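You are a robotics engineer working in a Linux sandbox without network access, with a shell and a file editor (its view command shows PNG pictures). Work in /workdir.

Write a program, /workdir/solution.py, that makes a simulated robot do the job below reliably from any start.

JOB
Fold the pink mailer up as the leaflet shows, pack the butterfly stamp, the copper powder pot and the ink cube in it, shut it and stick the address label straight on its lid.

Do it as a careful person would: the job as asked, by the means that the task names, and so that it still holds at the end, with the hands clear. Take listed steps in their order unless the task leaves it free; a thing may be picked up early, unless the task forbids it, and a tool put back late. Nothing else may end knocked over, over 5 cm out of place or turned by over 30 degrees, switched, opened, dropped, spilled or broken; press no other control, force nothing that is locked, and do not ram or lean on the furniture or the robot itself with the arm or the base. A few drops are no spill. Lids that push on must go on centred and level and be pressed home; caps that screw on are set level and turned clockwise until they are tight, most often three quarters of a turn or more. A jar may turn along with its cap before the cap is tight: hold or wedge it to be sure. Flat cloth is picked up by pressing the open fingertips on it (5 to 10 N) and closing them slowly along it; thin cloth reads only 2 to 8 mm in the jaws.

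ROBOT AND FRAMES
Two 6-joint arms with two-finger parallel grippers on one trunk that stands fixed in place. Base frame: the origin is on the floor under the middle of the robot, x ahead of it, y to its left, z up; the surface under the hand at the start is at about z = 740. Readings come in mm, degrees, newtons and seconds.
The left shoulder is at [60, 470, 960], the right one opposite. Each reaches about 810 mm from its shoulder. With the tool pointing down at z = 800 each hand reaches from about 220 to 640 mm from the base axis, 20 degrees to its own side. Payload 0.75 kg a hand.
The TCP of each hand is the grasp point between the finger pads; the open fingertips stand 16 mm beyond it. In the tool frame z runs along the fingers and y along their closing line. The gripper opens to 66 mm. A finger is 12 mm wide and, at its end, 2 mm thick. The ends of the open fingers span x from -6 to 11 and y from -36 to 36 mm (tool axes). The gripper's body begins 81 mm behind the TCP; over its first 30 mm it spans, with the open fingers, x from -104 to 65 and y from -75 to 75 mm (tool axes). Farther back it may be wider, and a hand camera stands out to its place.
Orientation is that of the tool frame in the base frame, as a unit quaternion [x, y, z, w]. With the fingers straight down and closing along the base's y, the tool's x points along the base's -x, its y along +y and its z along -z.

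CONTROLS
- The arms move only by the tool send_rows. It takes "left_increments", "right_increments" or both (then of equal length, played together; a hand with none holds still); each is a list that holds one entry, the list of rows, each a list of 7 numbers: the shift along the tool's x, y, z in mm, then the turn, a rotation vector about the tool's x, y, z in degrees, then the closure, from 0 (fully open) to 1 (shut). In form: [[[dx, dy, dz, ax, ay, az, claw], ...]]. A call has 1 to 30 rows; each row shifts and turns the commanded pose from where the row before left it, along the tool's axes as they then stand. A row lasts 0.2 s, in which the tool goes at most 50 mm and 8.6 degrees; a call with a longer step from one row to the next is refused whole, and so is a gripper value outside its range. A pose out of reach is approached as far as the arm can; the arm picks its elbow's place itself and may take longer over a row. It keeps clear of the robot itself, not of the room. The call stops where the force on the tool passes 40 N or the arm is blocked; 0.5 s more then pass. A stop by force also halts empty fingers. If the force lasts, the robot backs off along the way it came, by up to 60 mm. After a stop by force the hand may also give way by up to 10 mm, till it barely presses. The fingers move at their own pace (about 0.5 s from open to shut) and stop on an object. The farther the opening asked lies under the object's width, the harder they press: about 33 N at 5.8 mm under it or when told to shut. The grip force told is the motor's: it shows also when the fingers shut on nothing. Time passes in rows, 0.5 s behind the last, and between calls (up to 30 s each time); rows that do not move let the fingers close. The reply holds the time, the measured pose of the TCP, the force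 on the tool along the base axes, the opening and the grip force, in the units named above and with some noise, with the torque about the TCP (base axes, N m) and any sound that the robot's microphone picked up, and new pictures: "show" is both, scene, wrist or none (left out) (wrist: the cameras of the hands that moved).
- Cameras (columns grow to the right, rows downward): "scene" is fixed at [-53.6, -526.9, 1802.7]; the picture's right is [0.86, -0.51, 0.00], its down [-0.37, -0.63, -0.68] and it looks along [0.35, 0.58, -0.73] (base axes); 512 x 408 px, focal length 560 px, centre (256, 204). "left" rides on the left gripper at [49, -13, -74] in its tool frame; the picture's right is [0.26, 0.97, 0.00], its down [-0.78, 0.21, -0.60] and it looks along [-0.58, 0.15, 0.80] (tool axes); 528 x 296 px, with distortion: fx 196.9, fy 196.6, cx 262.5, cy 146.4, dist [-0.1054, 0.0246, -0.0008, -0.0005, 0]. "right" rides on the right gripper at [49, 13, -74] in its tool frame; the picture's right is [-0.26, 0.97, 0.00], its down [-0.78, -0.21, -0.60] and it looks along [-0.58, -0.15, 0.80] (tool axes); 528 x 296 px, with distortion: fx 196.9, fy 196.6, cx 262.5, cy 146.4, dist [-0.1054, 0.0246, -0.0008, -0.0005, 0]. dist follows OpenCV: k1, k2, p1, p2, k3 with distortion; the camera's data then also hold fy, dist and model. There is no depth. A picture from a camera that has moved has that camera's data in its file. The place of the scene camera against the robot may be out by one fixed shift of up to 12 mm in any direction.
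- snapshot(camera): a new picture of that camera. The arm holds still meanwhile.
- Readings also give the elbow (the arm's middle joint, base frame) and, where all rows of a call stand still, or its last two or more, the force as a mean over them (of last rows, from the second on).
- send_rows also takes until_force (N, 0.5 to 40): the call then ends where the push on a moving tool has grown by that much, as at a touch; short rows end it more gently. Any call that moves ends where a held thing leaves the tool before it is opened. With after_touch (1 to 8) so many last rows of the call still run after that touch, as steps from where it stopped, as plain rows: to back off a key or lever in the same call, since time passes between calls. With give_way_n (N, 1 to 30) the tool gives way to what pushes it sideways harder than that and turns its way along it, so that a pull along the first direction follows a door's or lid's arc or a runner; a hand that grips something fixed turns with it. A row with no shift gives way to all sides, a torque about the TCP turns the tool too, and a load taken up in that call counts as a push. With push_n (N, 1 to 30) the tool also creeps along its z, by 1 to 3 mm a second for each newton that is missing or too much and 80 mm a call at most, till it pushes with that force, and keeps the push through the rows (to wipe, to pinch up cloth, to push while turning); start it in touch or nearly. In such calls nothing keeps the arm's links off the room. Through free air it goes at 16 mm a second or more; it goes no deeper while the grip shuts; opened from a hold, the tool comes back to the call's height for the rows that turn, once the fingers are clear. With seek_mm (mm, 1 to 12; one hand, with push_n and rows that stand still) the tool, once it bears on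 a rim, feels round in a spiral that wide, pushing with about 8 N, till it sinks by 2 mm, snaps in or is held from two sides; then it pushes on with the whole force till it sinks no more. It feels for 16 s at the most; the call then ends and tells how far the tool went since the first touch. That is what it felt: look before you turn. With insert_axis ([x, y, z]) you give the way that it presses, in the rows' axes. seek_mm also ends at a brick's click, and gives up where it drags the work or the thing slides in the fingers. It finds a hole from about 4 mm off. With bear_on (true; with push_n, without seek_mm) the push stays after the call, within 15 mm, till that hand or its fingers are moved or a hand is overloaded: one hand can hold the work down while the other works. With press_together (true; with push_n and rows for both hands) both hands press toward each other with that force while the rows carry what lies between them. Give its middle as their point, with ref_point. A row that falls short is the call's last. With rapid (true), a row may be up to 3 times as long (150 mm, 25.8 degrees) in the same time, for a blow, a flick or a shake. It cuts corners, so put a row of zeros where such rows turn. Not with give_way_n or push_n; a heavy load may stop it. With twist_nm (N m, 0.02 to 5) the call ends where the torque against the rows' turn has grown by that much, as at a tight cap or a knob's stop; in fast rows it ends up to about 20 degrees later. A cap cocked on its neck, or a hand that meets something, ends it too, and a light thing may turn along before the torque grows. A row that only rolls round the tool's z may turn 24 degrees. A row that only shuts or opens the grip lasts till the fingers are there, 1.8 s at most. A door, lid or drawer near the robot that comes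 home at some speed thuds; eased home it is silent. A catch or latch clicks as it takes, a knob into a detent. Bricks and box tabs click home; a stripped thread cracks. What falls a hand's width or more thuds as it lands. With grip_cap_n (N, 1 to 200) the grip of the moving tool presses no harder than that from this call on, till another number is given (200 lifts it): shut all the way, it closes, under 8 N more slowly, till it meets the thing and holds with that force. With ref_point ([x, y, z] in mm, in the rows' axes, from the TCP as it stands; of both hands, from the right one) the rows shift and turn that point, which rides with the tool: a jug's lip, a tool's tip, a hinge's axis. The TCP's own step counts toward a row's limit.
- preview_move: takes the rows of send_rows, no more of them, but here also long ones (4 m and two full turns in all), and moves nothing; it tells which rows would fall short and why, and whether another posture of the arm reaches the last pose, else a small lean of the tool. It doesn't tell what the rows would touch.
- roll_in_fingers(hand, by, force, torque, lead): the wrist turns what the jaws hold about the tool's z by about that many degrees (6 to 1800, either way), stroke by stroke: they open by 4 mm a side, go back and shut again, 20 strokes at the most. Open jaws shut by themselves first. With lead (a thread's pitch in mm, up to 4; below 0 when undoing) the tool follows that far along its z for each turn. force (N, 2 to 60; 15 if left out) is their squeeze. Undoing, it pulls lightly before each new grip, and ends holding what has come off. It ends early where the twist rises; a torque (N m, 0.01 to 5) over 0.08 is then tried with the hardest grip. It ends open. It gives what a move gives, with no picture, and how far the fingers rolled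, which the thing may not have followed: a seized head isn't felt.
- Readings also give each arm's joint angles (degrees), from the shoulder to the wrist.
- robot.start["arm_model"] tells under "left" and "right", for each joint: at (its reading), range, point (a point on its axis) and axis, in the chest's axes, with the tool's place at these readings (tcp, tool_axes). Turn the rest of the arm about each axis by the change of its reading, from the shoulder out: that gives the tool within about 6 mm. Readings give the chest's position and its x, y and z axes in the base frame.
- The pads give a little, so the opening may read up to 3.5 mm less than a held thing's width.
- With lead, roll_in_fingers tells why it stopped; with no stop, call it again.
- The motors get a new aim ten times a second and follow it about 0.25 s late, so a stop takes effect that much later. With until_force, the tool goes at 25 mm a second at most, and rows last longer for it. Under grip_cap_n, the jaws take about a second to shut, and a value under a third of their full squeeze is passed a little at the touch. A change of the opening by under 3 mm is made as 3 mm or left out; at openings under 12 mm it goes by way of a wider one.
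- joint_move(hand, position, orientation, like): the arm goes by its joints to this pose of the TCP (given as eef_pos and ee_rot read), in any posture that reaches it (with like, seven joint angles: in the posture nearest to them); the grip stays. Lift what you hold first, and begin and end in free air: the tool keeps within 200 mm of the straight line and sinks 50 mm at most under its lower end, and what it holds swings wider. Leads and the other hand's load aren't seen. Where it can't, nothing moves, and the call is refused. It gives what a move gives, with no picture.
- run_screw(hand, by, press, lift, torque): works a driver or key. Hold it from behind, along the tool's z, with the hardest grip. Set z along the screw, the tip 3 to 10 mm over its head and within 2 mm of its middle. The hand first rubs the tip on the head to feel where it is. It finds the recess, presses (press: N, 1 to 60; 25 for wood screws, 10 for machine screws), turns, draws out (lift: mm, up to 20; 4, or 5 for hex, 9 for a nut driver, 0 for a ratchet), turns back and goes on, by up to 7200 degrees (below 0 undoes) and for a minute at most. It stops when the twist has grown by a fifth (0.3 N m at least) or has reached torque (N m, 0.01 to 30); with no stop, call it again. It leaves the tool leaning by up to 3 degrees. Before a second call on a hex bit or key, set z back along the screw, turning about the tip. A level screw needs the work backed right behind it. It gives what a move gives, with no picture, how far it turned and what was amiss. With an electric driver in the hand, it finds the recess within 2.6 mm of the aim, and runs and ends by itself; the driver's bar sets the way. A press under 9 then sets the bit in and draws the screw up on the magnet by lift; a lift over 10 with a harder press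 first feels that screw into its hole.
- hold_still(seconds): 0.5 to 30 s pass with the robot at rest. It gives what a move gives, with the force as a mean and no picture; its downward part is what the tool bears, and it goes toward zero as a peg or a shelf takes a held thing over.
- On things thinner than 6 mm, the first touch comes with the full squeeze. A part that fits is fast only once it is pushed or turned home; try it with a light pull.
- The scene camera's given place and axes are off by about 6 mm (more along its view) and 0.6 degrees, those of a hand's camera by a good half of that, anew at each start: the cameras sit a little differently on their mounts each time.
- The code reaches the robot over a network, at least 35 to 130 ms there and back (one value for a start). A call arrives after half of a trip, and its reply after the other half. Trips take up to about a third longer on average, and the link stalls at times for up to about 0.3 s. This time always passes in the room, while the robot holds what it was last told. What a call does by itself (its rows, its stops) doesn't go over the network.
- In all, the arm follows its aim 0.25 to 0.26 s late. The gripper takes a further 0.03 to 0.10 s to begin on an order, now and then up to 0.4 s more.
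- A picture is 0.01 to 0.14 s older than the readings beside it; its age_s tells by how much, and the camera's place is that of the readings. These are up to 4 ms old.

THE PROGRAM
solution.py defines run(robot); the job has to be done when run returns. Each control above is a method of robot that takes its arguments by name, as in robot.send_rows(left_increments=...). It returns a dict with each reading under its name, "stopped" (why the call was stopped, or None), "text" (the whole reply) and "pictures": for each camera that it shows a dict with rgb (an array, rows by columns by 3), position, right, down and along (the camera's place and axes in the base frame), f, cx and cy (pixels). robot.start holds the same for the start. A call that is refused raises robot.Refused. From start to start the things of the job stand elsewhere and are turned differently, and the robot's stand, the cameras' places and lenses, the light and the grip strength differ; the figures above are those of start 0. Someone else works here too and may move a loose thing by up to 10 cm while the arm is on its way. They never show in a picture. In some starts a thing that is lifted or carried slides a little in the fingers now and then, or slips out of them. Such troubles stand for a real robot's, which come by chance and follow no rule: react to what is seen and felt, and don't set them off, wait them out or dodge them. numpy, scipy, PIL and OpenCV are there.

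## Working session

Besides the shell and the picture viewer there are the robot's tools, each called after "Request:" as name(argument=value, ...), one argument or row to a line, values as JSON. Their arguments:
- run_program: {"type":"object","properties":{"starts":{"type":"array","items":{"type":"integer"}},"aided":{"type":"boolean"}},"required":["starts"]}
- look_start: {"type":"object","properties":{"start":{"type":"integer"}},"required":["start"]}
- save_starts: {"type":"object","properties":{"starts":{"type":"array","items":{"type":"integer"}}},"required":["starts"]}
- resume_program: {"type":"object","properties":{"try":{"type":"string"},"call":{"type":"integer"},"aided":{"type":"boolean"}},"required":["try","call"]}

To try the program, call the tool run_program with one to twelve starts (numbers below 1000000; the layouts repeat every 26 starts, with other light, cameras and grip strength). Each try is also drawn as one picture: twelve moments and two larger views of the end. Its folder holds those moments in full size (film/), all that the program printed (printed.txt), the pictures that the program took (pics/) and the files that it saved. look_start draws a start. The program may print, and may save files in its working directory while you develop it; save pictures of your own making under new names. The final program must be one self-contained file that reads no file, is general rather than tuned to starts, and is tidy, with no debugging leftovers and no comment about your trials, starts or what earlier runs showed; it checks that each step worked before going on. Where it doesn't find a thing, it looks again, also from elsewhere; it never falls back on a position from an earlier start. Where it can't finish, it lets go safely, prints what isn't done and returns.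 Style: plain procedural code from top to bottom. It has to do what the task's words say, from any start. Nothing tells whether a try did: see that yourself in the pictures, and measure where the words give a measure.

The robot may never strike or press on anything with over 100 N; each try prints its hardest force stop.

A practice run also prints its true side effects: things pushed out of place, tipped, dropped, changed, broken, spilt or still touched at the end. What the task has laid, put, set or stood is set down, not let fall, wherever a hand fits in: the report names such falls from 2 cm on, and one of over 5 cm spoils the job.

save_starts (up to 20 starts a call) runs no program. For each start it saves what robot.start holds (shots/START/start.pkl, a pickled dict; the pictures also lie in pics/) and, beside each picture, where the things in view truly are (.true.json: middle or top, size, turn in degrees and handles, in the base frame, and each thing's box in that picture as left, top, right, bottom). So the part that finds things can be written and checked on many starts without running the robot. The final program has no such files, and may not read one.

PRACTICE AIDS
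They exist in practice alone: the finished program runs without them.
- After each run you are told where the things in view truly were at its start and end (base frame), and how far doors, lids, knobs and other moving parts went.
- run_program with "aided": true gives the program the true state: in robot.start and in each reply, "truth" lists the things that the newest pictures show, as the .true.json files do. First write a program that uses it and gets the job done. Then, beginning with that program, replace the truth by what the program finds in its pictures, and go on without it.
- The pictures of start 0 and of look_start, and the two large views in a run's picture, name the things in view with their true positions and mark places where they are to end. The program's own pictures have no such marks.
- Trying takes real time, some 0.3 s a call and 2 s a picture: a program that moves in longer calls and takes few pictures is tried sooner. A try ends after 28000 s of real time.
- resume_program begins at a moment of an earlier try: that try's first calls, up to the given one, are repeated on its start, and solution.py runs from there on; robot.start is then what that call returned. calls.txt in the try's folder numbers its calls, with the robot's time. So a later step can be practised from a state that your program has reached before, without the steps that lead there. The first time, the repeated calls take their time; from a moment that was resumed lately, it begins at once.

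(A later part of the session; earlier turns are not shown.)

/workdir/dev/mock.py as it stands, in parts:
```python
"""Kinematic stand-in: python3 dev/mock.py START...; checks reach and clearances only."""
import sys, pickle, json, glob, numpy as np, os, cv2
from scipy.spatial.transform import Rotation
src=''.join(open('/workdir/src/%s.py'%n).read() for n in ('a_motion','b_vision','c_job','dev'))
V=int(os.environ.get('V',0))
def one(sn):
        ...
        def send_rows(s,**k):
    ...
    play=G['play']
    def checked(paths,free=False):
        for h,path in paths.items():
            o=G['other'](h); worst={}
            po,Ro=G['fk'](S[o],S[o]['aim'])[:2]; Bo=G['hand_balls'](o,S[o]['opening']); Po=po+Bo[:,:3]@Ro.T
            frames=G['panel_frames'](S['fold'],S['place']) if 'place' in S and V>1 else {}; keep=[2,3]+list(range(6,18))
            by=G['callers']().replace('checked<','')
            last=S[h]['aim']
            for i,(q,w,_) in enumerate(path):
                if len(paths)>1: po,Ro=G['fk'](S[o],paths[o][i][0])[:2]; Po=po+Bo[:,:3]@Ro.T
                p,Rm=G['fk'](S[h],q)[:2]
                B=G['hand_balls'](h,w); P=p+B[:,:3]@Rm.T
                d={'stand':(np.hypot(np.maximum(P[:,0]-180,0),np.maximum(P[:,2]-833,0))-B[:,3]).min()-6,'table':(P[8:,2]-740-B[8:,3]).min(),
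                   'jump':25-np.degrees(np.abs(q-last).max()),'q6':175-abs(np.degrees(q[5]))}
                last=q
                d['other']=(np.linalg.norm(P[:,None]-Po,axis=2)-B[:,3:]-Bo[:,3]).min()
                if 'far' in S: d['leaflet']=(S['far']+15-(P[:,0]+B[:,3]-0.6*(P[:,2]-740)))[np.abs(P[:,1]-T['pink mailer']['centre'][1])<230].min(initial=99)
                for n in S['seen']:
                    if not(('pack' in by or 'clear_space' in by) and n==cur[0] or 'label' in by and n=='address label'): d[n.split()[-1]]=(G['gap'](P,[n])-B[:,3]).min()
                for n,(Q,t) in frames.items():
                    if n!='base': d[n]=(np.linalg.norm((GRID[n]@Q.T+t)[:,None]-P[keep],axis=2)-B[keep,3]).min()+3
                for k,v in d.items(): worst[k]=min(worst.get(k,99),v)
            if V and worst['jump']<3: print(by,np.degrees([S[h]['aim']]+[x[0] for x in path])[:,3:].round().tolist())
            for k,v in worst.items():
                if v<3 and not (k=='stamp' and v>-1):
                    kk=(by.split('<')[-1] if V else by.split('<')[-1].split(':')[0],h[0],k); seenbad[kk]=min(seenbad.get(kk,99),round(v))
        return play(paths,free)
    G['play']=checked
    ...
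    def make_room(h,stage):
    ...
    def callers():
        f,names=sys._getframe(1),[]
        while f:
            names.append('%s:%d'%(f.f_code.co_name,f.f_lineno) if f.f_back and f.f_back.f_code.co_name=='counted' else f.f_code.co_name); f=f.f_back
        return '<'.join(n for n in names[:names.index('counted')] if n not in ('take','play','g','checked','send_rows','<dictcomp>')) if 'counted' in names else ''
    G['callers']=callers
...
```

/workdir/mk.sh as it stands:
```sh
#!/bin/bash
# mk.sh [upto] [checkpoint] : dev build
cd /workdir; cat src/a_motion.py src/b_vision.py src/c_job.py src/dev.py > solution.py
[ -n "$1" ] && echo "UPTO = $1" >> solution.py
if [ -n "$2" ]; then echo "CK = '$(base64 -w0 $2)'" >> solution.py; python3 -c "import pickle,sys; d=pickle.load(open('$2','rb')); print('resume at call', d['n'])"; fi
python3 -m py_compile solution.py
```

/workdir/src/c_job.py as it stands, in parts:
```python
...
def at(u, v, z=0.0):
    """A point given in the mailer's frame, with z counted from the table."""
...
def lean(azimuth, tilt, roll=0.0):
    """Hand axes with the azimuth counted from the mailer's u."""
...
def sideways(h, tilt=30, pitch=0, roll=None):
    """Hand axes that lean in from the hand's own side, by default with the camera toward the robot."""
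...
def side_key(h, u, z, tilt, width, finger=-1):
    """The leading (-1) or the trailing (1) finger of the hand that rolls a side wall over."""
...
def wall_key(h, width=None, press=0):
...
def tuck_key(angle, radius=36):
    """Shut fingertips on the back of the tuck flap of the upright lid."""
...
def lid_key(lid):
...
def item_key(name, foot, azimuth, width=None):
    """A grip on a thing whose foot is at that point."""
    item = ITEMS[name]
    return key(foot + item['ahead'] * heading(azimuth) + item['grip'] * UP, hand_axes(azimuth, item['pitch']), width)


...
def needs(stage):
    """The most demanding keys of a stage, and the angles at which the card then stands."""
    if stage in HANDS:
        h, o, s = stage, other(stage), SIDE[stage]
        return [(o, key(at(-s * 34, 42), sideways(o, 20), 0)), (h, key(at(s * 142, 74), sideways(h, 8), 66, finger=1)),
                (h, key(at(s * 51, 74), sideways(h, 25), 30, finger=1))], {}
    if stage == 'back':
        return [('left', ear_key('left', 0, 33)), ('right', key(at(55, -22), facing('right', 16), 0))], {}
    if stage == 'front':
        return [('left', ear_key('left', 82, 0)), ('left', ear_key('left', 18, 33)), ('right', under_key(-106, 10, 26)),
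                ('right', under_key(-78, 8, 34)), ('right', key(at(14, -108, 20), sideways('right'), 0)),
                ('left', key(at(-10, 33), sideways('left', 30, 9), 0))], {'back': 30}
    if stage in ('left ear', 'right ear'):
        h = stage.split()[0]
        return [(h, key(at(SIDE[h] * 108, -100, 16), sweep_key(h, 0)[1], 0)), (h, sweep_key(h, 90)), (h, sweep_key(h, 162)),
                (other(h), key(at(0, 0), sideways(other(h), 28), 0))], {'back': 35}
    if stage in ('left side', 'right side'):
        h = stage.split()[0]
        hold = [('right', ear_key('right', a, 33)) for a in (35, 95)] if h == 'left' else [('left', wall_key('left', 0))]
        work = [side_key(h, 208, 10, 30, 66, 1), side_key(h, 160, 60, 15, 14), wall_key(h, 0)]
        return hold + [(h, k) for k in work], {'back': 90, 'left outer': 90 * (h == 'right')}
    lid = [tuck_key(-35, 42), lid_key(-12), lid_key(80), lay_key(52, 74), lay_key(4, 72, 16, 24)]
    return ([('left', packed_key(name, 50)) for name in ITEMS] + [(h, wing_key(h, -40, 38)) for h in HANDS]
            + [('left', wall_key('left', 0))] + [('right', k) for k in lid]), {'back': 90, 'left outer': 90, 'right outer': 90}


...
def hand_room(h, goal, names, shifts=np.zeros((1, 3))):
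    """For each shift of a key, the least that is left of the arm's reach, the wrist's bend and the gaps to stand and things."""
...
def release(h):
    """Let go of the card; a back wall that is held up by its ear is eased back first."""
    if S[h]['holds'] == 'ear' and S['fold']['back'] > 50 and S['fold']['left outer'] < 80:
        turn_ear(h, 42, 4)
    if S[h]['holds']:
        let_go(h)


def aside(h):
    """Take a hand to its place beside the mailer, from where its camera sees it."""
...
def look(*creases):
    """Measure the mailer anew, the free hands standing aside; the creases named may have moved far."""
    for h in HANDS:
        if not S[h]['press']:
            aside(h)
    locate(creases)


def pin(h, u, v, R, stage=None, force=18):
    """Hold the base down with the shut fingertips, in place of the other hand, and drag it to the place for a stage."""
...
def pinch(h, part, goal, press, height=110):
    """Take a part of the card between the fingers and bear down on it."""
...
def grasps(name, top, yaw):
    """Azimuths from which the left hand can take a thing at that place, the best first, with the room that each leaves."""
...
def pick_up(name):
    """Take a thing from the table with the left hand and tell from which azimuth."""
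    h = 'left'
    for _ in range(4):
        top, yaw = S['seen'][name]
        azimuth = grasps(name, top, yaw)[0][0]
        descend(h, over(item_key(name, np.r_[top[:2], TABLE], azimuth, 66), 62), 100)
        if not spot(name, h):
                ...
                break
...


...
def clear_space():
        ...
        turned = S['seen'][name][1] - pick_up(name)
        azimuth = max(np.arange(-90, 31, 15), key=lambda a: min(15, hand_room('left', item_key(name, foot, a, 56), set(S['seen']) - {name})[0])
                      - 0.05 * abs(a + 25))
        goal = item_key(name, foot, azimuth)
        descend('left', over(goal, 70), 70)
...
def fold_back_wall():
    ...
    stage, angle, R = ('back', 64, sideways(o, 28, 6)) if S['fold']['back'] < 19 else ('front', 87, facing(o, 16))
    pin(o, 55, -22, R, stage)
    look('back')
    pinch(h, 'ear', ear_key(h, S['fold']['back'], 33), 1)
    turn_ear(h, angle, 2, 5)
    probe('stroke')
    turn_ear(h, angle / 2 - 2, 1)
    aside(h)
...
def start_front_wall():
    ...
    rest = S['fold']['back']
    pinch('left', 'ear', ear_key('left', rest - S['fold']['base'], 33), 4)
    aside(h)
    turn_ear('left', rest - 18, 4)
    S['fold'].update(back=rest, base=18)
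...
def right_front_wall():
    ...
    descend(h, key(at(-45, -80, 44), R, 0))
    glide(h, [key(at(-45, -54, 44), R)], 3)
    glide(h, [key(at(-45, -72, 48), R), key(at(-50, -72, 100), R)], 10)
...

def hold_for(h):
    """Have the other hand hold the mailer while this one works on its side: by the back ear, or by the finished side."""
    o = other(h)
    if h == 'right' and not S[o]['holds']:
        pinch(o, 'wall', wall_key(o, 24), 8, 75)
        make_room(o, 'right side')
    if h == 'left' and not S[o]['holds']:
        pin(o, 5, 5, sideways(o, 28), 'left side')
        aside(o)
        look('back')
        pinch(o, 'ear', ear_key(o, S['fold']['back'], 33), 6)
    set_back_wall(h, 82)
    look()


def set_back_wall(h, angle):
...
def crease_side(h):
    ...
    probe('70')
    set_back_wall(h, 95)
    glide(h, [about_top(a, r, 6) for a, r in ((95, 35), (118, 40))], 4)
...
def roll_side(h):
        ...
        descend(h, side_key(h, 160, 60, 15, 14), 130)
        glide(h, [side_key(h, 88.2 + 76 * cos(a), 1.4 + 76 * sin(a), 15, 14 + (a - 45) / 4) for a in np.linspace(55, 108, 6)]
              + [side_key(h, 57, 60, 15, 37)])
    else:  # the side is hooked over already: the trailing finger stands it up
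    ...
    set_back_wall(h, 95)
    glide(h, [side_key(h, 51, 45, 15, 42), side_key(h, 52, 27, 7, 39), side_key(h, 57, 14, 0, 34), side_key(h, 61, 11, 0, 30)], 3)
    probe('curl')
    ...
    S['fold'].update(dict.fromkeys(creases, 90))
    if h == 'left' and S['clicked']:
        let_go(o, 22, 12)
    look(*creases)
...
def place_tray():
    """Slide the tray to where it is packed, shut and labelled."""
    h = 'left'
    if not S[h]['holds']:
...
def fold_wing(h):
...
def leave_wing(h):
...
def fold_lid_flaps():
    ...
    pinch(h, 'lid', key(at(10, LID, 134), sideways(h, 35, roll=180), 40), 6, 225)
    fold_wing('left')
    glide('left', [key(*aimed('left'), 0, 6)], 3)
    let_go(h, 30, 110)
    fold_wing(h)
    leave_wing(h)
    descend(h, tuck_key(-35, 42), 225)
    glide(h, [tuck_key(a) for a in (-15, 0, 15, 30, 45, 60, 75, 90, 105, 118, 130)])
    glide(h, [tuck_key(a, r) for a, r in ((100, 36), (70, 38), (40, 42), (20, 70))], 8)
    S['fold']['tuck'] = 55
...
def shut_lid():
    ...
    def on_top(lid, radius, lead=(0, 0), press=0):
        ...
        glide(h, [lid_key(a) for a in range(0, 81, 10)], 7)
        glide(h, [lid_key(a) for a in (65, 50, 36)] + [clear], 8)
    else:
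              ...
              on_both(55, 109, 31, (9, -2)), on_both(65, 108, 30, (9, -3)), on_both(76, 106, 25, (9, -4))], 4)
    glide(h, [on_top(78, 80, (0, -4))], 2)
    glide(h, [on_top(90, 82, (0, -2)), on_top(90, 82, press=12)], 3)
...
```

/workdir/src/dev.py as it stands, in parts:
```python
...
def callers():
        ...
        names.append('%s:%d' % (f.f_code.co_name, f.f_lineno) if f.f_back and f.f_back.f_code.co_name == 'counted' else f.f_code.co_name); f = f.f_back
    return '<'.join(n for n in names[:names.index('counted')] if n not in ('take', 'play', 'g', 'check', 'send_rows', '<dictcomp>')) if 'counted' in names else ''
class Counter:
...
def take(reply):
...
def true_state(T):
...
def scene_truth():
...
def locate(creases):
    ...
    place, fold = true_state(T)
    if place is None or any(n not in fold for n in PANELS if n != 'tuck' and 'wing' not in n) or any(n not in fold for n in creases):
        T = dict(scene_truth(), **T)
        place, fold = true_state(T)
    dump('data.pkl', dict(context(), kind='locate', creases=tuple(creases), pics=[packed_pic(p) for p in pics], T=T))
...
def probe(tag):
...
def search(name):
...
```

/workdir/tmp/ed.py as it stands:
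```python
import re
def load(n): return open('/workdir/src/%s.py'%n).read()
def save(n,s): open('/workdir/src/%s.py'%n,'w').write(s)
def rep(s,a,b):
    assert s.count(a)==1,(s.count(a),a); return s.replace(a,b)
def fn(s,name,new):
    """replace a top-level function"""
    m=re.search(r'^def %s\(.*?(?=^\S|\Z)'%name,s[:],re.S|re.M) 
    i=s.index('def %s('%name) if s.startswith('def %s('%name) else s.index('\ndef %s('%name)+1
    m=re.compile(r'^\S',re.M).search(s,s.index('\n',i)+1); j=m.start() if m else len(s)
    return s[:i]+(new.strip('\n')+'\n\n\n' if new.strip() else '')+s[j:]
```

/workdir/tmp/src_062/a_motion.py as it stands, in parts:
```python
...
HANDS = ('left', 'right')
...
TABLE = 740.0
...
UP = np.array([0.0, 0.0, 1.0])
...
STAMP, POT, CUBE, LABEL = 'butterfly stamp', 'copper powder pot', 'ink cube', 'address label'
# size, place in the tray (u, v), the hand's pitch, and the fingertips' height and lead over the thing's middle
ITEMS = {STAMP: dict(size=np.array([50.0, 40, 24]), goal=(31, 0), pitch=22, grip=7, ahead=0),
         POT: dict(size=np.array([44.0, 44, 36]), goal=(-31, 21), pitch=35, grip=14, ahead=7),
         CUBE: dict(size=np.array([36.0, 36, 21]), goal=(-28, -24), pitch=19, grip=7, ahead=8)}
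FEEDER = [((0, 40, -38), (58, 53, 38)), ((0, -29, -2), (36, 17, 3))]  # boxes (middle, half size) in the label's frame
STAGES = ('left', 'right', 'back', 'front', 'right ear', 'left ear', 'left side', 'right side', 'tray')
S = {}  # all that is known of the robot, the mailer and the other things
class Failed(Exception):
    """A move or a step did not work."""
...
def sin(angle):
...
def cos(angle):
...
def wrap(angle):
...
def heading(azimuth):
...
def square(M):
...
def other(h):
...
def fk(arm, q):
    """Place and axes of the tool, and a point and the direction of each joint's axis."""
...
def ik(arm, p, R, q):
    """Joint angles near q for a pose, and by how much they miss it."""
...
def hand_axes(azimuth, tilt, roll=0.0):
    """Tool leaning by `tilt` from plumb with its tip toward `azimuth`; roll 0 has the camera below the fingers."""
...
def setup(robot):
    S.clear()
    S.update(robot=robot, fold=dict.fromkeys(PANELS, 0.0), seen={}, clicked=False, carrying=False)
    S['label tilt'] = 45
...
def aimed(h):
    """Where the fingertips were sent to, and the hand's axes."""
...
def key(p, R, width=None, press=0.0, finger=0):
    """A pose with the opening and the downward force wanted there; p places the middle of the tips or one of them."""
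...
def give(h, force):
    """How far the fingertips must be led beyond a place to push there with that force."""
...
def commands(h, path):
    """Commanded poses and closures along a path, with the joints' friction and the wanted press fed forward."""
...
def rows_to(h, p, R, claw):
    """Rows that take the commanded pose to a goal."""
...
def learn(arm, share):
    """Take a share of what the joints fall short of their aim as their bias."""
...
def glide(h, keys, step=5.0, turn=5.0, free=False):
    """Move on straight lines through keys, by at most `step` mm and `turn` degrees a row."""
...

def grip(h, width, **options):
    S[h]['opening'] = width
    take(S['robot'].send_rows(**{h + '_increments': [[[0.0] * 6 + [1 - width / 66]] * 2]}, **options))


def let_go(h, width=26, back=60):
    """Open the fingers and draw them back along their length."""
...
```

```bash
cd /workdir && cp -r src tmp/src_063 && python3 - <<'E'
import sys; sys.path.insert(0,'tmp')
from ed import *
s=load('a_motion')
s=rep(s,'''# size, place in the tray (u, v), the hand's pitch, and the fingertips' height and lead over the thing's middle
ITEMS = {STAMP: dict(size=np.array([50.0, 40, 24]), goal=(31, 0), pitch=22, grip=7, ahead=0),
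         POT: dict(size=np.array([44.0, 44, 36]), goal=(-31, 21), pitch=35, grip=14, ahead=7),
         CUBE: dict(size=np.array([36.0, 36, 21]), goal=(-28, -24), pitch=19, grip=7, ahead=8)}''',
'''# size, place in the tray (u, v), the hand's pitch and the fingertips' height over the thing's foot
ITEMS = {STAMP: dict(size=np.array([50.0, 40, 24]), goal=(28, 0), pitch=16, grip=8),
         POT: dict(size=np.array([44.0, 44, 36]), goal=(-33, 22), pitch=30, grip=14),
         CUBE: dict(size=np.array([36.0, 36, 21]), goal=(-33, -22), pitch=10, grip=8)}''')
s=rep(s,"'left ear', 'left side', 'right side', 'tray')","'left ear', 'right side', 'left side', 'tray')")
s=fn(s,'play','''
def send(rows, **options):
    """Send rows for one or both hands and tell why they were stopped, if they were."""
    stopped = take(S['robot'].send_rows(**{h + '_increments': [r] for h, r in rows.items()}, **options))['stopped']
    if stopped:
        for h in HANDS:
            S[h]['cmd'] = S[h]['read']
    return stopped


def play(paths, free=False, **options):
    """Send equally long paths of one or both hands. A move through free air teaches the joints' bias."""
    before = {h: S[h]['q'].copy() for h in paths}
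    goals = {h: commands(h, path) for h, path in paths.items()}
    k, n, stops = 0, max(len(g) for g in goals.values()), 0
    while k < n:
        rows, index = {h: [] for h in paths}, []
        while k < n and len(index) < 25:
            group = {h: rows_to(h, *goals[h][k]) for h in paths}
            m = max(len(g) for g in group.values())
            for h, g in group.items():
                rows[h] += g + [[0.0] * 6 + g[-1][6:]] * (m - len(g))
            index += [k] * m
            k += 1
        stopped = send(rows, **options)
        if stopped:
            row, stops = re.search(r'row (\\d+)', stopped), stops + 1
            moving = any(h + ' hand' in stopped for h in paths)
            if not row or stops > 2 or (S['carrying'] if 'left the tool' in stopped else moving):
                for h in paths:
                    S[h].update(aim=S[h]['q'].copy(), way=np.zeros(6), press=0.0)
                raise Failed(stopped)
            for h in set(HANDS) - set(paths):  # the hand that holds the mailer bears down anew
                if S[h]['press']:
                    glide(h, [key(*aimed(h), None, max(4, S[h]['press'] - 3))])
            k = index[int(row.group(1)) - 1]
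    for h in paths:
        arm = S[h]
        if abs(arm['q'][3] - arm['aim'][3]) > 0.3:
            arm['aim'] = ik(arm, *fk(arm, arm['aim'])[:2], arm['q'])[0]
        if free:
            learn(arm, 0.8 * (np.abs(arm['way']) > 0.99) * ((arm['q'] - before[h]) * arm['way'] > np.radians(0.1)))
''')
s=fn(s,'grip','''
def grip(h, width, **options):
    play({h: [(S[h]['aim'], width, S[h]['press'])]}, **options)
''')
save('a_motion',s)

s=load('c_job')
s=fn(s,'ear_key','''
def ear_key(wall, width=None, press=0):
    """The left hand's grip on the standing back ear when the back wall is at that angle with the table."""
    offset, roll = S['ear grip']
    p = at(-84.8, 51.5 + 25 * cos(wall) - 18 * sin(wall), 1.4 + 25 * sin(wall) + 18 * cos(wall))
    return key(p, lean(90, wall - offset, roll), width, press)
''')
s=rep(s,'''def ear_key(wall, width=None, press=0):''','''def ear_key(wall, style, width=None, press=0):''')
s=rep(s,"offset, roll = S['ear grip']","offset, roll = {'low ear': (22, 0), 'high ear': (46, 180)}[style]")
s=rep(s,'''    item = ITEMS[name]
    return key(foot + item['ahead'] * heading(azimuth) + item['grip'] * UP, hand_axes(azimuth, item['pitch']), width)''',
'''    size, pitch, height = (ITEMS[name][k] for k in ('size', 'pitch', 'grip'))
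    ahead = (size[2] - height) / 2 * sin(pitch) / cos(pitch)
    return key(foot + ahead * heading(azimuth) + height * UP, hand_axes(azimuth, pitch, 180), width)''')
s=rep(s,"[('left', ear_key('left', 0, 33)), ","[('left', ear_key(0, 'low ear', 33)), ")
s=rep(s,"[('left', ear_key('left', 82, 0)), ('left', ear_key('left', 18, 33)), ","[('left', ear_key(82, 'low ear', 0)), ('left', ear_key(18, 'low ear', 33)), ")
s=rep(s,"""[('right', ear_key('right', a, 33)) for a in (35, 95)] if h == 'left' else [('left', wall_key('left', 0))]""",
"""[('left', ear_key(a, 'high ear', 33)) for a in (35, 95)] if h == 'right' else [('right', wall_key('right', 0))]""")
s=rep(s,"""{'back': 90, 'left outer': 90 * (h == 'right')}""","""{'back': 35} if h == 'right' else {'back': 90, 'right outer': 90}""")
s=rep(s,"""            + [('left', wall_key('left', 0))] + [('right', k) for k in lid])""","""            + [('left', key(at(-86, 5, 56), sideways('left', 35), 0))] + [('right', k) for k in lid])""")
s=rep(s,"""    if S[h]['holds'] == 'ear' and S['fold']['back'] > 50 and S['fold']['left outer'] < 80:
        turn_ear(h, 42, 4)""","""    if S[h]['holds'] in ('low ear', 'high ear') and S['fold']['back'] > 50 and not S['locked']:
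        turn_ear(42, 4)""")
s=fn(s,'turn_ear','''
def turn_ear(wall, press, pull=0.0):
    """Swing the back wall to an angle with the table by the ear that the left hand holds, pulling toward the front."""
    h = 'left'
    lead = give(h, pull * heading(S['place'][2] - 90))
    keys = [ear_key(a, S[h]['holds'], 0, press) for a in np.linspace(S['fold']['back'] - S['fold']['base'], wall, 6)[1:]]
    glide(h, [(k[0] + lead,) + k[1:] for k in keys], 4, 4)
    S['fold'].update(back=wall, base=0)
''')
s=rep(s,"""    pin(o, 55, -22, R, stage)
    look('back')
    pinch(h, 'ear', ear_key(h, S['fold']['back'], 33), 1)
    turn_ear(h, angle, 2, 5)
    probe('stroke')
    turn_ear(h, angle / 2 - 2, 1)""","""    pin(o, 55, -22, R, stage, 15)
    look('back')
    pinch(h, 'low ear', ear_key(S['fold']['back'], 'low ear', 33), 1)
    turn_ear(angle, 2, 5)
    turn_ear(angle / 2 - 2, 1)""")
s=rep(s,"""    pinch('left', 'ear', ear_key('left', rest - S['fold']['base'], 33), 4)
    aside(h)
    turn_ear('left', rest - 18, 4)""","""    pinch('left', 'low ear', ear_key(rest - S['fold']['base'], 'low ear', 33), 4)
    aside(h)
    turn_ear(rest - 18, 4)""")
s=rep(s,"glide(h, [key(at(-45, -54, 44), R)], 3)","glide(h, [key(at(-45, -51, 44), R)], 3)")
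s=fn(s,'hold_for','''
def hold_for(h):
    """Have the other hand hold the mailer while this one works on its side: by the back ear, or by the finished side."""
    o = other(h)
    if h == 'left' and not S[o]['holds']:
        pinch(o, 'wall', wall_key(o, 24), 8, 75)
        make_room(o, 'left side')
    if h == 'right' and not S[o]['holds']:
        pin(o, 5, 5, sideways(o, 28), 'right side')
        aside(o)
        look('back')
        pinch(o, 'high ear', ear_key(S['fold']['back'], 'high ear', 33), 6)
    set_back_wall(82)
    look()
''')
s=fn(s,'set_back_wall','''
def set_back_wall(angle):
    """Until the right side locks it, the back wall leans back for that side to pass the lid, then stands square."""
    if not S['locked']:
        turn_ear(angle, 11)
''')
s=s.replace("set_back_wall(h, 95)","set_back_wall(95)")
s=rep(s,"""side_key(h, 88.2 + 76 * cos(a), 1.4 + 76 * sin(a), 15, 14 + (a - 45) / 4) for a in np.linspace(55, 108, 6)]
              + [side_key(h, 57, 60, 15, 37)])""","""side_key(h, 88.2 + 76 * cos(a), 1.4 + 76 * sin(a), 15, min(a - 40, 50)) for a in np.linspace(55, 108, 6)]
              + [side_key(h, 57, 60, 15, 50)])""")
s=rep(s,"[side_key(h, 51, 45, 15, 42), side_key(h, 52, 27, 7, 39),","[side_key(h, 51, 45, 15, 50), side_key(h, 52, 27, 7, 39),")
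s=rep(s,"""    if h == 'left' and S['clicked']:
        let_go(o, 22, 12)""","""    if S['clicked'] and not S['locked']:
        S['locked'] = True
        let_go(o, 22, 12)""")
s=rep(s,'''    """Slide the tray to where it is packed, shut and labelled."""
    h = 'left\'''','''    """Slide the tray to where it is packed, shut and labelled."""
    h = 'right\'''')
s=rep(s,"""    for h in HANDS:
        todo += [('crease""","""    for h in HANDS[::-1]:
        todo += [('crease""")
s=rep(s,"""    fold_wing('left')
    glide('left', [key(*aimed('left'), 0, 6)], 3)
    let_go(h, 30, 110)
    fold_wing(h)
    leave_wing(h)""","""    probe('lid')
    fold_wing('left')
    probe('Lwing')
    glide('left', [key(*aimed('left'), 0, 6)], 3)
    let_go(h, 30, 110)
    fold_wing(h)
    probe('Rwing')
    leave_wing(h)""")
s=rep(s,"""    glide(h, [tuck_key(a, r) for a, r in ((100, 36)""","""    probe('tuck')
    glide(h, [tuck_key(a, r) for a, r in ((100, 36)""")
s=rep(s,"""        glide(h, [lid_key(a) for a in (65, 50, 36)] + [clear], 8)""","""        probe('lid80')
        glide(h, [lid_key(a) for a in (65, 50, 36)] + [clear], 8)""")
s=rep(s,"""    glide(h, [on_top(78, 80, (0, -4))], 2)""","""    probe('vee')
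    glide(h, [on_top(78, 80, (0, -4))], 2)""")
save('c_job',s)
s=load('a_motion')
s=rep(s,"clicked=False, carrying=False)","clicked=False, locked=False, carrying=False)")
save('a_motion',s)
s=load('dev')
s=rep(s,"""or any(n not in fold for n in creases):
        T = dict(scene_truth(), **T)
        place, fold = true_state(T)""","""or any(n not in fold for n in creases):
        T = dict(scene_truth(), **T)
        place, fold = true_state(T)""")
s=rep(s,"('take', 'play', 'g', 'check', 'send_rows', '<dictcomp>')","('take', 'play', 'send', 'g', 'check', 'send_rows', '<dictcomp>')")
save('dev',s)
s=open('dev/mock.py').read()
s=s.replace("def checked(paths,free=False):","def checked(paths,free=False,**kw):").replace("return play(paths,free)","return play(paths,free,**kw)").replace("('take','play','g','checked'","('take','play','send','g','checked'")
open('dev/mock.py','w').write(s)
E
./mk.sh; (python3 dev/mock.py 0 1 2 3 4 5 6 7 8 9 10 11 12 > tmp/mockA.txt 2>&1 &) ; python3 dev/mock.py 13 14 15 16 17 18 19 20 21 22 23 24 25 > tmp/mockB.txt 2>&1; sleep 15; cut -c1-330 tmp/mockA.txt tmp/mockB.txt
```

```text
 0 L(325,115|16) R(325,115|16) B(325,115|15) F(390,120|9) F(390,120|9) Rear(395,130|15) Lear(385,110|5) Rside(395,135|13) Lside(325,15|14) tray(385,45|1) calls 401 t 1043
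      fold_front_ear l jump -32, crease_side r other 0, crease_side l jump -3, crease_side l other 3, stick_label r q6 0
 1 L(345,-10|19) R(345,-10|19) B(325,5|15) F(395,5|14) F(395,5|14) Rear(395,5|15) Lear(395,5|15) Rside(380,35|14) Lside(340,-5|14) tray(395,0|14) 
   !! Trouble while trying to pack the butterfly stamp: the left hand cannot reach [576. 282. 840.] 
   !! Trouble while trying to pack the butterfly stamp: the left hand cannot reach [576. 282. 840.] 
   !! Trouble while trying to pack the butterfly stamp: the left hand cannot reach [576. 282. 840.] 
   !! Trouble while trying to pack the butterfly stamp: the left hand cannot reach [576. 282. 840.] 
   !! FAILED step 16 could not pack the butterfly stamp at call 298: [395.   0. -90.] F=88 B=95 Lfe=85 Lbe=91 Lout=90 Ltop=90 Lin=90 Rfe=85 Rbe=91 Rout=90 R calls 286 t 731
      crease_side r other 0, crease_side l other 3
 2 L(330,115|14) R(330,115|13) B(330,115|20) F(395,115|14) F(395,115|14) Rear(395,115|15) Lear(395,90|14) Rside(395,90|13) Lside(325,15|14) tray(395,15|15) 
   !! Trouble while trying to pack the copper powder pot: the left hand cannot reach [368. 470. 840.] 
   !! Trouble while trying to pack the copper powder pot: the left hand cannot reach [368. 470. 840.] 
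   !! Trouble while trying to pack the copper powder pot: the left hand cannot reach [368. 470. 840.] 
   !! Trouble while trying to pack the copper powder pot: the left hand cannot reach [368. 470. 840.] 
   !! FAILED step 17 could not pack the copper powder pot at call 326: [395.  15. -90.] F=88 B=95 Lfe=85 Lbe=91 Lout=90 Ltop=90 Lin=90 Rfe=85 Rbe=91 Rout=90 calls 314 t 788
      fold_front_ear l jump 2, crease_side r other 0, crease_side l jump -4, crease_side l other 3
 3 L(320,90|18) R(320,90|18) B(325,90|15) F(395,90|14) F(395,90|14) Rear(395,90|15) Lear(395,90|14) Rside(395,90|13) Lside(320,25|13) tray(395,15|15) calls 403 t 1054
      fold_front_ear l jump 2, crease_side r other 0, crease_side l jump -9, crease_side l other 3, pack l jump 2
 4 L(380,40|20) R(380,40|20) B(365,55|16) F(395,55|14) F(395,55|14) Rear(395,55|15) Lear(395,55|15) Rside(405,85|14) Lside(365,-25|13) tray(395,0|14) 
   !! Trouble while trying to pack the copper powder pot: the left hand cannot reach [355. 329. 840.] 
   !! Trouble while trying to pack the copper powder pot: the left hand cannot reach [355. 329. 840.] 
   !! Trouble while trying to pack the copper powder pot: the left hand cannot reach [355. 329. 840.] 
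   !! Trouble while trying to pack the copper powder pot: the left hand cannot reach [355. 329. 840.] 
   !! FAILED step 17 could not pack the copper powder pot at call 323: [395.   0. -90.] F=88 B=95 Lfe=85 Lbe=91 Lout=90 Ltop=90 Lin=90 Rfe=85 Rbe=91 Rout=90 calls 311 t 784
      crease_side r other 0, crease_side l other 3
 5 L(389,17|10) R(389,17|10) B(365,35|6) F(395,25|14) F(395,25|14) Rear(395,25|14) Lear(395,25|14) Rside(395,25|12) Lside(380,-30|13) tray(395,0|14) calls 390 t 1011
      crease_side r other 0, crease_side l other 3, pack l jump 3
 6 L(362,-18|14) R(362,-18|14) B(345,25|14) F(395,25|14) F(395,25|14) Rear(395,25|15) Lear(395,25|15) Rside(395,40|14) Lside(345,-10|14) tray(395,0|14) calls 401 t 1040
      crease_side r other 0, crease_side l other 3, pack l jump -14
 7 
   !! step 2 (turn the blank) took 6 tries L(266,-7|27) R(266,-7|26) B(315,-5|2) F(395,0|13) F(395,0|13) Rear(395,0|14) Lear(395,0|15) Rside(380,30|13) Lside(340,-10|13) tray(395,0|15) calls 439 t 1169
      fold_back_wall r stand 2, crease_side r other 0, crease_side l other 3, pack l jump -7
 8 MOVE stamp 
   !! Trouble while trying to clear a space for folding: the left hand cannot reach [542. 169. 810.] MOVE stamp 
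   !! Trouble while trying to clear a space for folding: the left hand cannot reach [542. 169. 810.] MOVE stamp 
   !! Trouble while trying to clear a space for folding: the left hand cannot reach [542. 169. 810.] 
   !! FAILED step 1 could not clear a space for folding at call 72: [292. -75. -89.]  calls 60 t 155
 9 MOVE stamp L(340,10|20) R(340,10|20) B(335,15|15) F(395,15|14) F(395,15|14) Rear(395,15|15) Lear(395,15|15) Rside(395,15|11) Lside(380,-35|14) tray(395,0|14) calls 417 t 1081
      crease_side r other 0, crease_side l other 3, pack l jump -8
10 L(316,-63|10) R(316,-63|10) B(315,-25|8) F(395,-5|15) F(395,-5|15) Rear(395,-5|19) Lear(395,-5|10) Rside(380,55|14) Lside(340,30|13) tray(395,5|16) calls 394 t 1023
      crease_side r other 0, crease_side l jump -6, crease_side l other 3
11 L(346,-3|14) R(346,-3|14) B(340,20|15) F(395,20|14) F(395,20|14) Rear(395,20|15) Lear(395,20|15) Rside(395,20|12) Lside(380,-35|14) tray(395,0|14) 
   !! Trouble while trying to pack the ink cube: the left hand cannot reach [505. 373. 840.] 
   !! Trouble while trying to pack the ink cube: the left hand cannot reach [505. 373. 840.] 
   !! Trouble while trying to pack the ink cube: the left hand cannot reach [505. 373. 840.] 
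   !! Trouble while trying to pack the ink cube: the left hand cannot reach [505. 373. 840.] 
   !! FAILED step 18 could not pack the ink cube at call 340: [395.   0. -90.] F=88 B=95 Lfe=85 Lbe=91 Lout=90 Ltop=90 Lin=90 Rfe=85 Rbe=91 Rout=90 Rtop=90  calls 328 t 846
      crease_side r other 0, crease_side l other 3
12 L(393,-30|14) R(393,-30|14) B(365,45|10) F(395,45|14) F(395,45|14) Rear(395,45|15) Lear(395,45|15) Rside(395,45|14) Lside(375,-30|13) tray(395,0|14) calls 396 t 1020
      crease_side r other 0, crease_side l other 3, pack l jump -7
13 L(350,60|15) R(350,60|15) B(350,60|15) F(395,60|14) F(395,60|14) Rear(395,60|15) Lear(395,60|15) Rside(395,60|13) Lside(340,-5|14) tray(395,0|14) 
   !! Trouble while trying to pack the copper powder pot: the left hand cannot reach [541. 220. 840.] 
   !! Trouble while trying to pack the copper powder pot: the left hand cannot reach [541. 220. 840.] 
   !! Trouble while trying to pack the copper powder pot: the left hand cannot reach [541. 220. 840.] 
   !! Trouble while trying to pack the copper powder pot: the left hand cannot reach [541. 220. 840.] 
   !! FAILED step 17 could not pack the copper powder pot at call 326: [395.   0. -90.] F=88 B=95 Lfe=85 Lbe=91 Lout=90 Ltop=90 Lin=90 Rfe=85 Rbe=91 Rout=90 calls 314 t 807
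      crease_side r other 0, crease_side l other 3
14 L(333,-14|14) R(333,-14|14) B(325,5|15) F(395,5|14) F(395,5|14) Rear(395,5|14) Lear(395,5|14) Rside(350,5|13) Lside(320,-5|14) tray(395,0|14) 
   !! Trouble while trying to pack the butterfly stamp: the left hand cannot reach [354. 252. 840.] 
   !! Trouble while trying to pack the butterfly stamp: the left hand cannot reach [354. 252. 840.] 
   !! Trouble while trying to pack the butterfly stamp: the left hand cannot reach [354. 252. 840.] 
   !! Trouble while trying to pack the butterfly stamp: the left hand cannot reach [354. 252. 840.] 
   !! FAILED step 16 could not pack the butterfly stamp at call 296: [395.   0. -90.] F=88 B=95 Lfe=85 Lbe=91 Lout=90 Ltop=90 Lin=90 Rfe=85 Rbe=91 Rout=90 R calls 284 t 727
      crease_side r other 0, crease_side l jump -1, crease_side l other 3
15 
   !! step 2 (turn the blank) took 7 tries L(300,40|18) R(300,40|18) B(315,40|3) F(395,40|14) F(395,40|14) Rear(395,40|15) Lear(395,40|15) Rside(405,105|14) Lside(320,25|13) tray(395,15|15) 
   !! Trouble while trying to pack the copper powder pot: the left hand cannot reach [580. 297. 840.] 
   !! Trouble while trying to pack the copper powder pot: the left hand cannot reach [580. 297. 840.] 
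   !! Trouble while trying to pack the copper powder pot: the left hand cannot reach [580. 297. 840.] 
   !! Trouble while trying to pack the copper powder pot: the left hand cannot reach [580. 297. 840.] 
   !! FAILED step 17 could not pack the copper powder pot at call 377: [395.  15. -90.] F=88 B=95 Lfe=85 Lbe=91 Lout=90 Ltop=90 Lin=90 Rfe=85 Rbe=91 Rout=90 calls 365 t 969
      crease_side r other 0, crease_side l jump -9, crease_side l other 3
16 MOVE stamp 
   !! Trouble while trying to clear a space for folding: the left hand cannot reach [564. 149. 810.] MOVE stamp 
   !! Trouble while trying to clear a space for folding: the left hand cannot reach [564. 149. 810.] MOVE stamp 
   !! Trouble while trying to clear a space for folding: the left hand cannot reach [564. 149. 810.] 
   !! FAILED step 1 could not clear a space for folding at call 73: [285. -89. -92.]  calls 61 t 163
17 L(385,75|13) R(380,70|15) B(380,70|12) F(395,70|14) F(395,70|14) Rear(395,70|15) Lear(395,70|15) Rside(405,125|14) Lside(375,-30|13) tray(395,0|14) calls 401 t 1049
      crease_side r other 0, crease_side l other 3
18 L(341,54|14) R(341,54|14) B(341,54|14) F(395,55|14) F(395,55|14) Rear(395,55|15) Lear(395,55|15) Rside(395,55|10) Lside(325,15|14) tray(395,15|15) calls 398 t 1038
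      crease_side r other 0, crease_side l jump -4, crease_side l other 3
19 L(303,123|15) R(303,123|15) B(315,125|3) F(395,115|14) F(395,115|14) Rear(395,115|15) Lear(395,95|12) Rside(380,150|12) Lside(315,150|11) tray(390,25|10) 
   !! Trouble while trying to pack the copper powder pot: the left hand cannot reach [557. 279. 840.] 
   !! Trouble while trying to pack the copper powder pot: the left hand cannot reach [557. 279. 840.] 
   !! Trouble while trying to pack the copper powder pot: the left hand cannot reach [557. 279. 840.] 
   !! Trouble while trying to pack the copper powder pot: the left hand cannot reach [557. 279. 840.] 
   !! FAILED step 17 could not pack the copper powder pot at call 332: [390.  25. -90.] F=88 B=95 Lfe=85 Lbe=91 Lout=90 Ltop=90 Lin=90 Rfe=85 Rbe=91 Rout=90 calls 320 t 820
      fold_front_ear l jump -13, crease_side r other 0, crease_side l jump -47, crease_side l other 3
20 L(315,0|15) R(315,0|15) B(325,0|11) F(395,0|14) F(395,0|14) Rear(395,0|15) Lear(395,0|15) Rside(380,35|14) Lside(340,-5|14) tray(395,0|14) calls 403 t 1054
      crease_side r other 0, crease_side l other 3
21 L(343,31|14) R(343,31|14) B(343,31|14) F(395,30|14) F(395,30|14) Rear(395,30|15) Lear(395,30|15) Rside(395,30|13) Lside(345,-10|14) tray(395,0|14) calls 395 t 1018
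      crease_side r other 0, crease_side l other 3
22 L(320,50|14) R(320,50|14) B(320,50|10) F(395,50|14) F(395,50|14) Rear(395,50|15) Lear(395,50|15) Rside(430,125|12) Lside(330,10|13) tray(395,10|15) 
   !! Trouble while trying to pack the copper powder pot: the left hand cannot reach [344. 295. 840.] 
   !! Trouble while trying to pack the copper powder pot: the left hand cannot reach [344. 295. 840.] 
   !! Trouble while trying to pack the copper powder pot: the left hand cannot reach [344. 295. 840.] 
   !! Trouble while trying to pack the copper powder pot: the left hand cannot reach [344. 295. 840.] 
   !! FAILED step 17 could not pack the copper powder pot at call 329: [395.  10. -90.] F=88 B=95 Lfe=85 Lbe=91 Lout=90 Ltop=90 Lin=90 Rfe=85 Rbe=91 Rout=90 calls 317 t 821
      crease_side r other 0, crease_side l jump 0, crease_side l other 3
23 MOVE stamp 
   !! Trouble while trying to clear a space for folding: the left hand cannot reach [498. 219. 810.] MOVE stamp 
   !! Trouble while trying to clear a space for folding: the left hand cannot reach [498. 219. 810.] MOVE stamp 
   !! Trouble while trying to clear a space for folding: the left hand cannot reach [498. 219. 810.] 
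   !! FAILED step 1 could not clear a space for folding at call 72: [ 332.  -33. -118.]  calls 60 t 151
24 L(360,85|14) R(360,85|14) B(360,85|14) F(395,85|14) F(395,85|14) Rear(395,85|15) Lear(395,85|14) Rside(395,85|13) Lside(350,-15|13) tray(395,0|14) calls 396 t 1026
      fold_front_ear l jump 3, crease_side r other 0, crease_side l other 3
25 L(370,85|15) R(370,85|10) B(370,85|15) F(395,85|14) F(395,85|14) Rear(395,85|15) Lear(395,85|14) Rside(395,85|13) Lside(375,-30|13) tray(395,0|14) calls 398 t 1027
      fold_front_ear l jump 3, crease_side r other 0, crease_side l other 3
```

```bash
cd /workdir && python3 - <<'E'
import sys; sys.path.insert(0,'tmp')
from ed import *
s=load('c_job')
s=fn(s,'grasps','''
def best_azimuth(name, foot, azimuths):
    """Of some azimuths, the one from which the left hand best takes or sets down a thing at that place."""
    d = foot - S['left']['point'][1]
    rest = [n for n in S['seen'] if n != name]

    def merit(azimuth):
        aslant = wrap(azimuth - np.degrees(np.arctan2(d[1], d[0])))  # the wrist's roll ends where this is nought
        room = min(hand_room('left', item_key(name, foot, azimuth, 66), rest)[0], abs(aslant) - 15, 10)
        return room - 0.03 * abs(aslant - 45)

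    return max(azimuths, key=merit)
''')
s=rep(s,"azimuth = grasps(name, top, yaw)[0][0]","azimuth = best_azimuth(name, np.r_[top[:2], TABLE], np.arange(-180, 180, 10) if name == POT else yaw + np.arange(4) * 90)")
s=rep(s,"""        azimuth = max(np.arange(-90, 31, 15), key=lambda a: min(15, hand_room('left', item_key(name, foot, a, 56), set(S['seen']) - {name})[0])
                      - 0.05 * abs(a + 25))
""","""        azimuth = best_azimuth(name, foot, np.arange(-180, 180, 10))
""")
save('c_job',s)
E
./mk.sh; (python3 dev/mock.py 1 2 4 8 11 13 14 > tmp/mockA.txt 2>&1 &) ; python3 dev/mock.py 15 16 19 22 23 9 6 > tmp/mockB.txt 2>&1; sleep 5; cat tmp/mockA.txt tmp/mockB.txt | sed 's/L(.*tray/tray/' | cut -c1-230; V=1 python3 dev/mock.py 19 | cut -c1-600
```

```text
 1 tray(395,0|14) calls 395 t 1005
      crease_side r other 0, crease_side l other 3
 2 tray(395,15|15) calls 397 t 1007
      fold_front_ear l jump 2, crease_side r other 0, crease_side l jump -4, crease_side l other 3
 4 tray(395,0|14) calls 394 t 1008
      crease_side r other 0, crease_side l other 3
 8 MOVE stamp tray(395,5|16) calls 401 t 1013
      crease_side r other 0, crease_side l other 3
11 tray(395,0|14) calls 391 t 998
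      crease_side r other 0, crease_side l other 3
13 tray(395,0|14) calls 393 t 1002
      crease_side r other 0, crease_side l other 3
14 tray(395,0|14) calls 393 t 997
      crease_side r other 0, crease_side l jump -1, crease_side l other 3
15 
   !! step 2 (turn the blank) took 7 tries tray(395,15|15) calls 448 t 1197
      crease_side r other 0, crease_side l jump -9, crease_side l other 3, pack l leaflet -14
16 MOVE stamp tray(395,0|15) calls 402 t 1009
      fold_back_wall r stand 2, crease_side r other 0, crease_side l other 3
19 tray(390,25|10) calls 401 t 1026
      fold_front_ear l jump -13, crease_side r other 0, crease_side l jump -47, crease_side l other 3
22 tray(395,10|15) calls 396 t 1014
      crease_side r other 0, crease_side l jump 0, crease_side l other 3
23 MOVE stamp tray(395,0|14) calls 410 t 1044
      crease_side r other 0, crease_side l other 3
 9 MOVE stamp tray(395,0|14) calls 406 t 1019
      crease_side r other 0, crease_side l other 3
 6 tray(395,0|14) calls 395 t 1002
      crease_side r other 0, crease_side l other 3
glide<fold_front_ear:1157 [[-62.0, 15.0, 113.0], [-62.0, 15.0, 112.0], [-61.0, 14.0, 110.0], [-60.0, 14.0, 108.0], [-58.0, 14.0, 106.0], [-58.0, 14.0, 104.0], [-57.0, 14.0, 103.0], [-56.0, 13.0, 102.0], [-55.0, 13.0, 100.0], [-54.0, 13.0, 98.0], [-52.0, 13.0, 95.0], [-50.0, 13.0, 93.0], [-43.0, 12.0, 84.0], [-34.0, 11.0, 74.0], [3.0, 12.0, 36.0], [20.0, 14.0, 18.0], [31.0, 17.0, 7.0], [38.0, 21.0, -0.0], [42.0, 25.0, -4.0], [44.0, 28.0, -6.0], [42.0, 31.0, -3.0], [41.0, 34.0, -1.0], [40.0, 36.0, 1.0], [40.0, 38.0, 2.0], [40.0, 40.0, 4.0], [40.0, 41.0, 5.0], [40.0, 43.0, 6.0], [40.0, 43.0, 6.0]
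glide<crease_side:1224 [[102.0, 26.0, -87.0], [100.0, 26.0, -85.0], [99.0, 26.0, -83.0], [97.0, 26.0, -81.0], [95.0, 25.0, -78.0], [93.0, 25.0, -75.0], [91.0, 25.0, -72.0], [88.0, 25.0, -69.0], [86.0, 24.0, -66.0], [84.0, 24.0, -63.0], [82.0, 24.0, -60.0], [80.0, 24.0, -57.0], [78.0, 24.0, -54.0], [76.0, 23.0, -51.0], [74.0, 23.0, -48.0], [73.0, 21.0, -46.0], [72.0, 18.0, -42.0], [70.0, 16.0, -38.0], [66.0, 14.0, -33.0], [60.0, 11.0, -26.0], [54.0, 9.0, -18.0], [45.0, 7.0, -7.0], [36.0, 5.0, 3.0], [28.0, 4.0, 13.0], [19.0, 3.0, 23.0], [11.0, 3.0, 33.0], [2.0, 4.0, 43.0], [-69.0, 13.0, 115.0], 
19 L(303,123|15) R(303,123|15) B(315,125|3) F(395,115|14) F(395,115|14) Rear(395,115|15) Lear(395,95|12) Rside(380,150|12) Lside(315,150|11) tray(390,25|10) calls 401 t 1026
      fold_front_ear:1157 l jump -13, crease_side:1226 r other 0, crease_side:1224 l jump -47, crease_side:1226 l other 3
```

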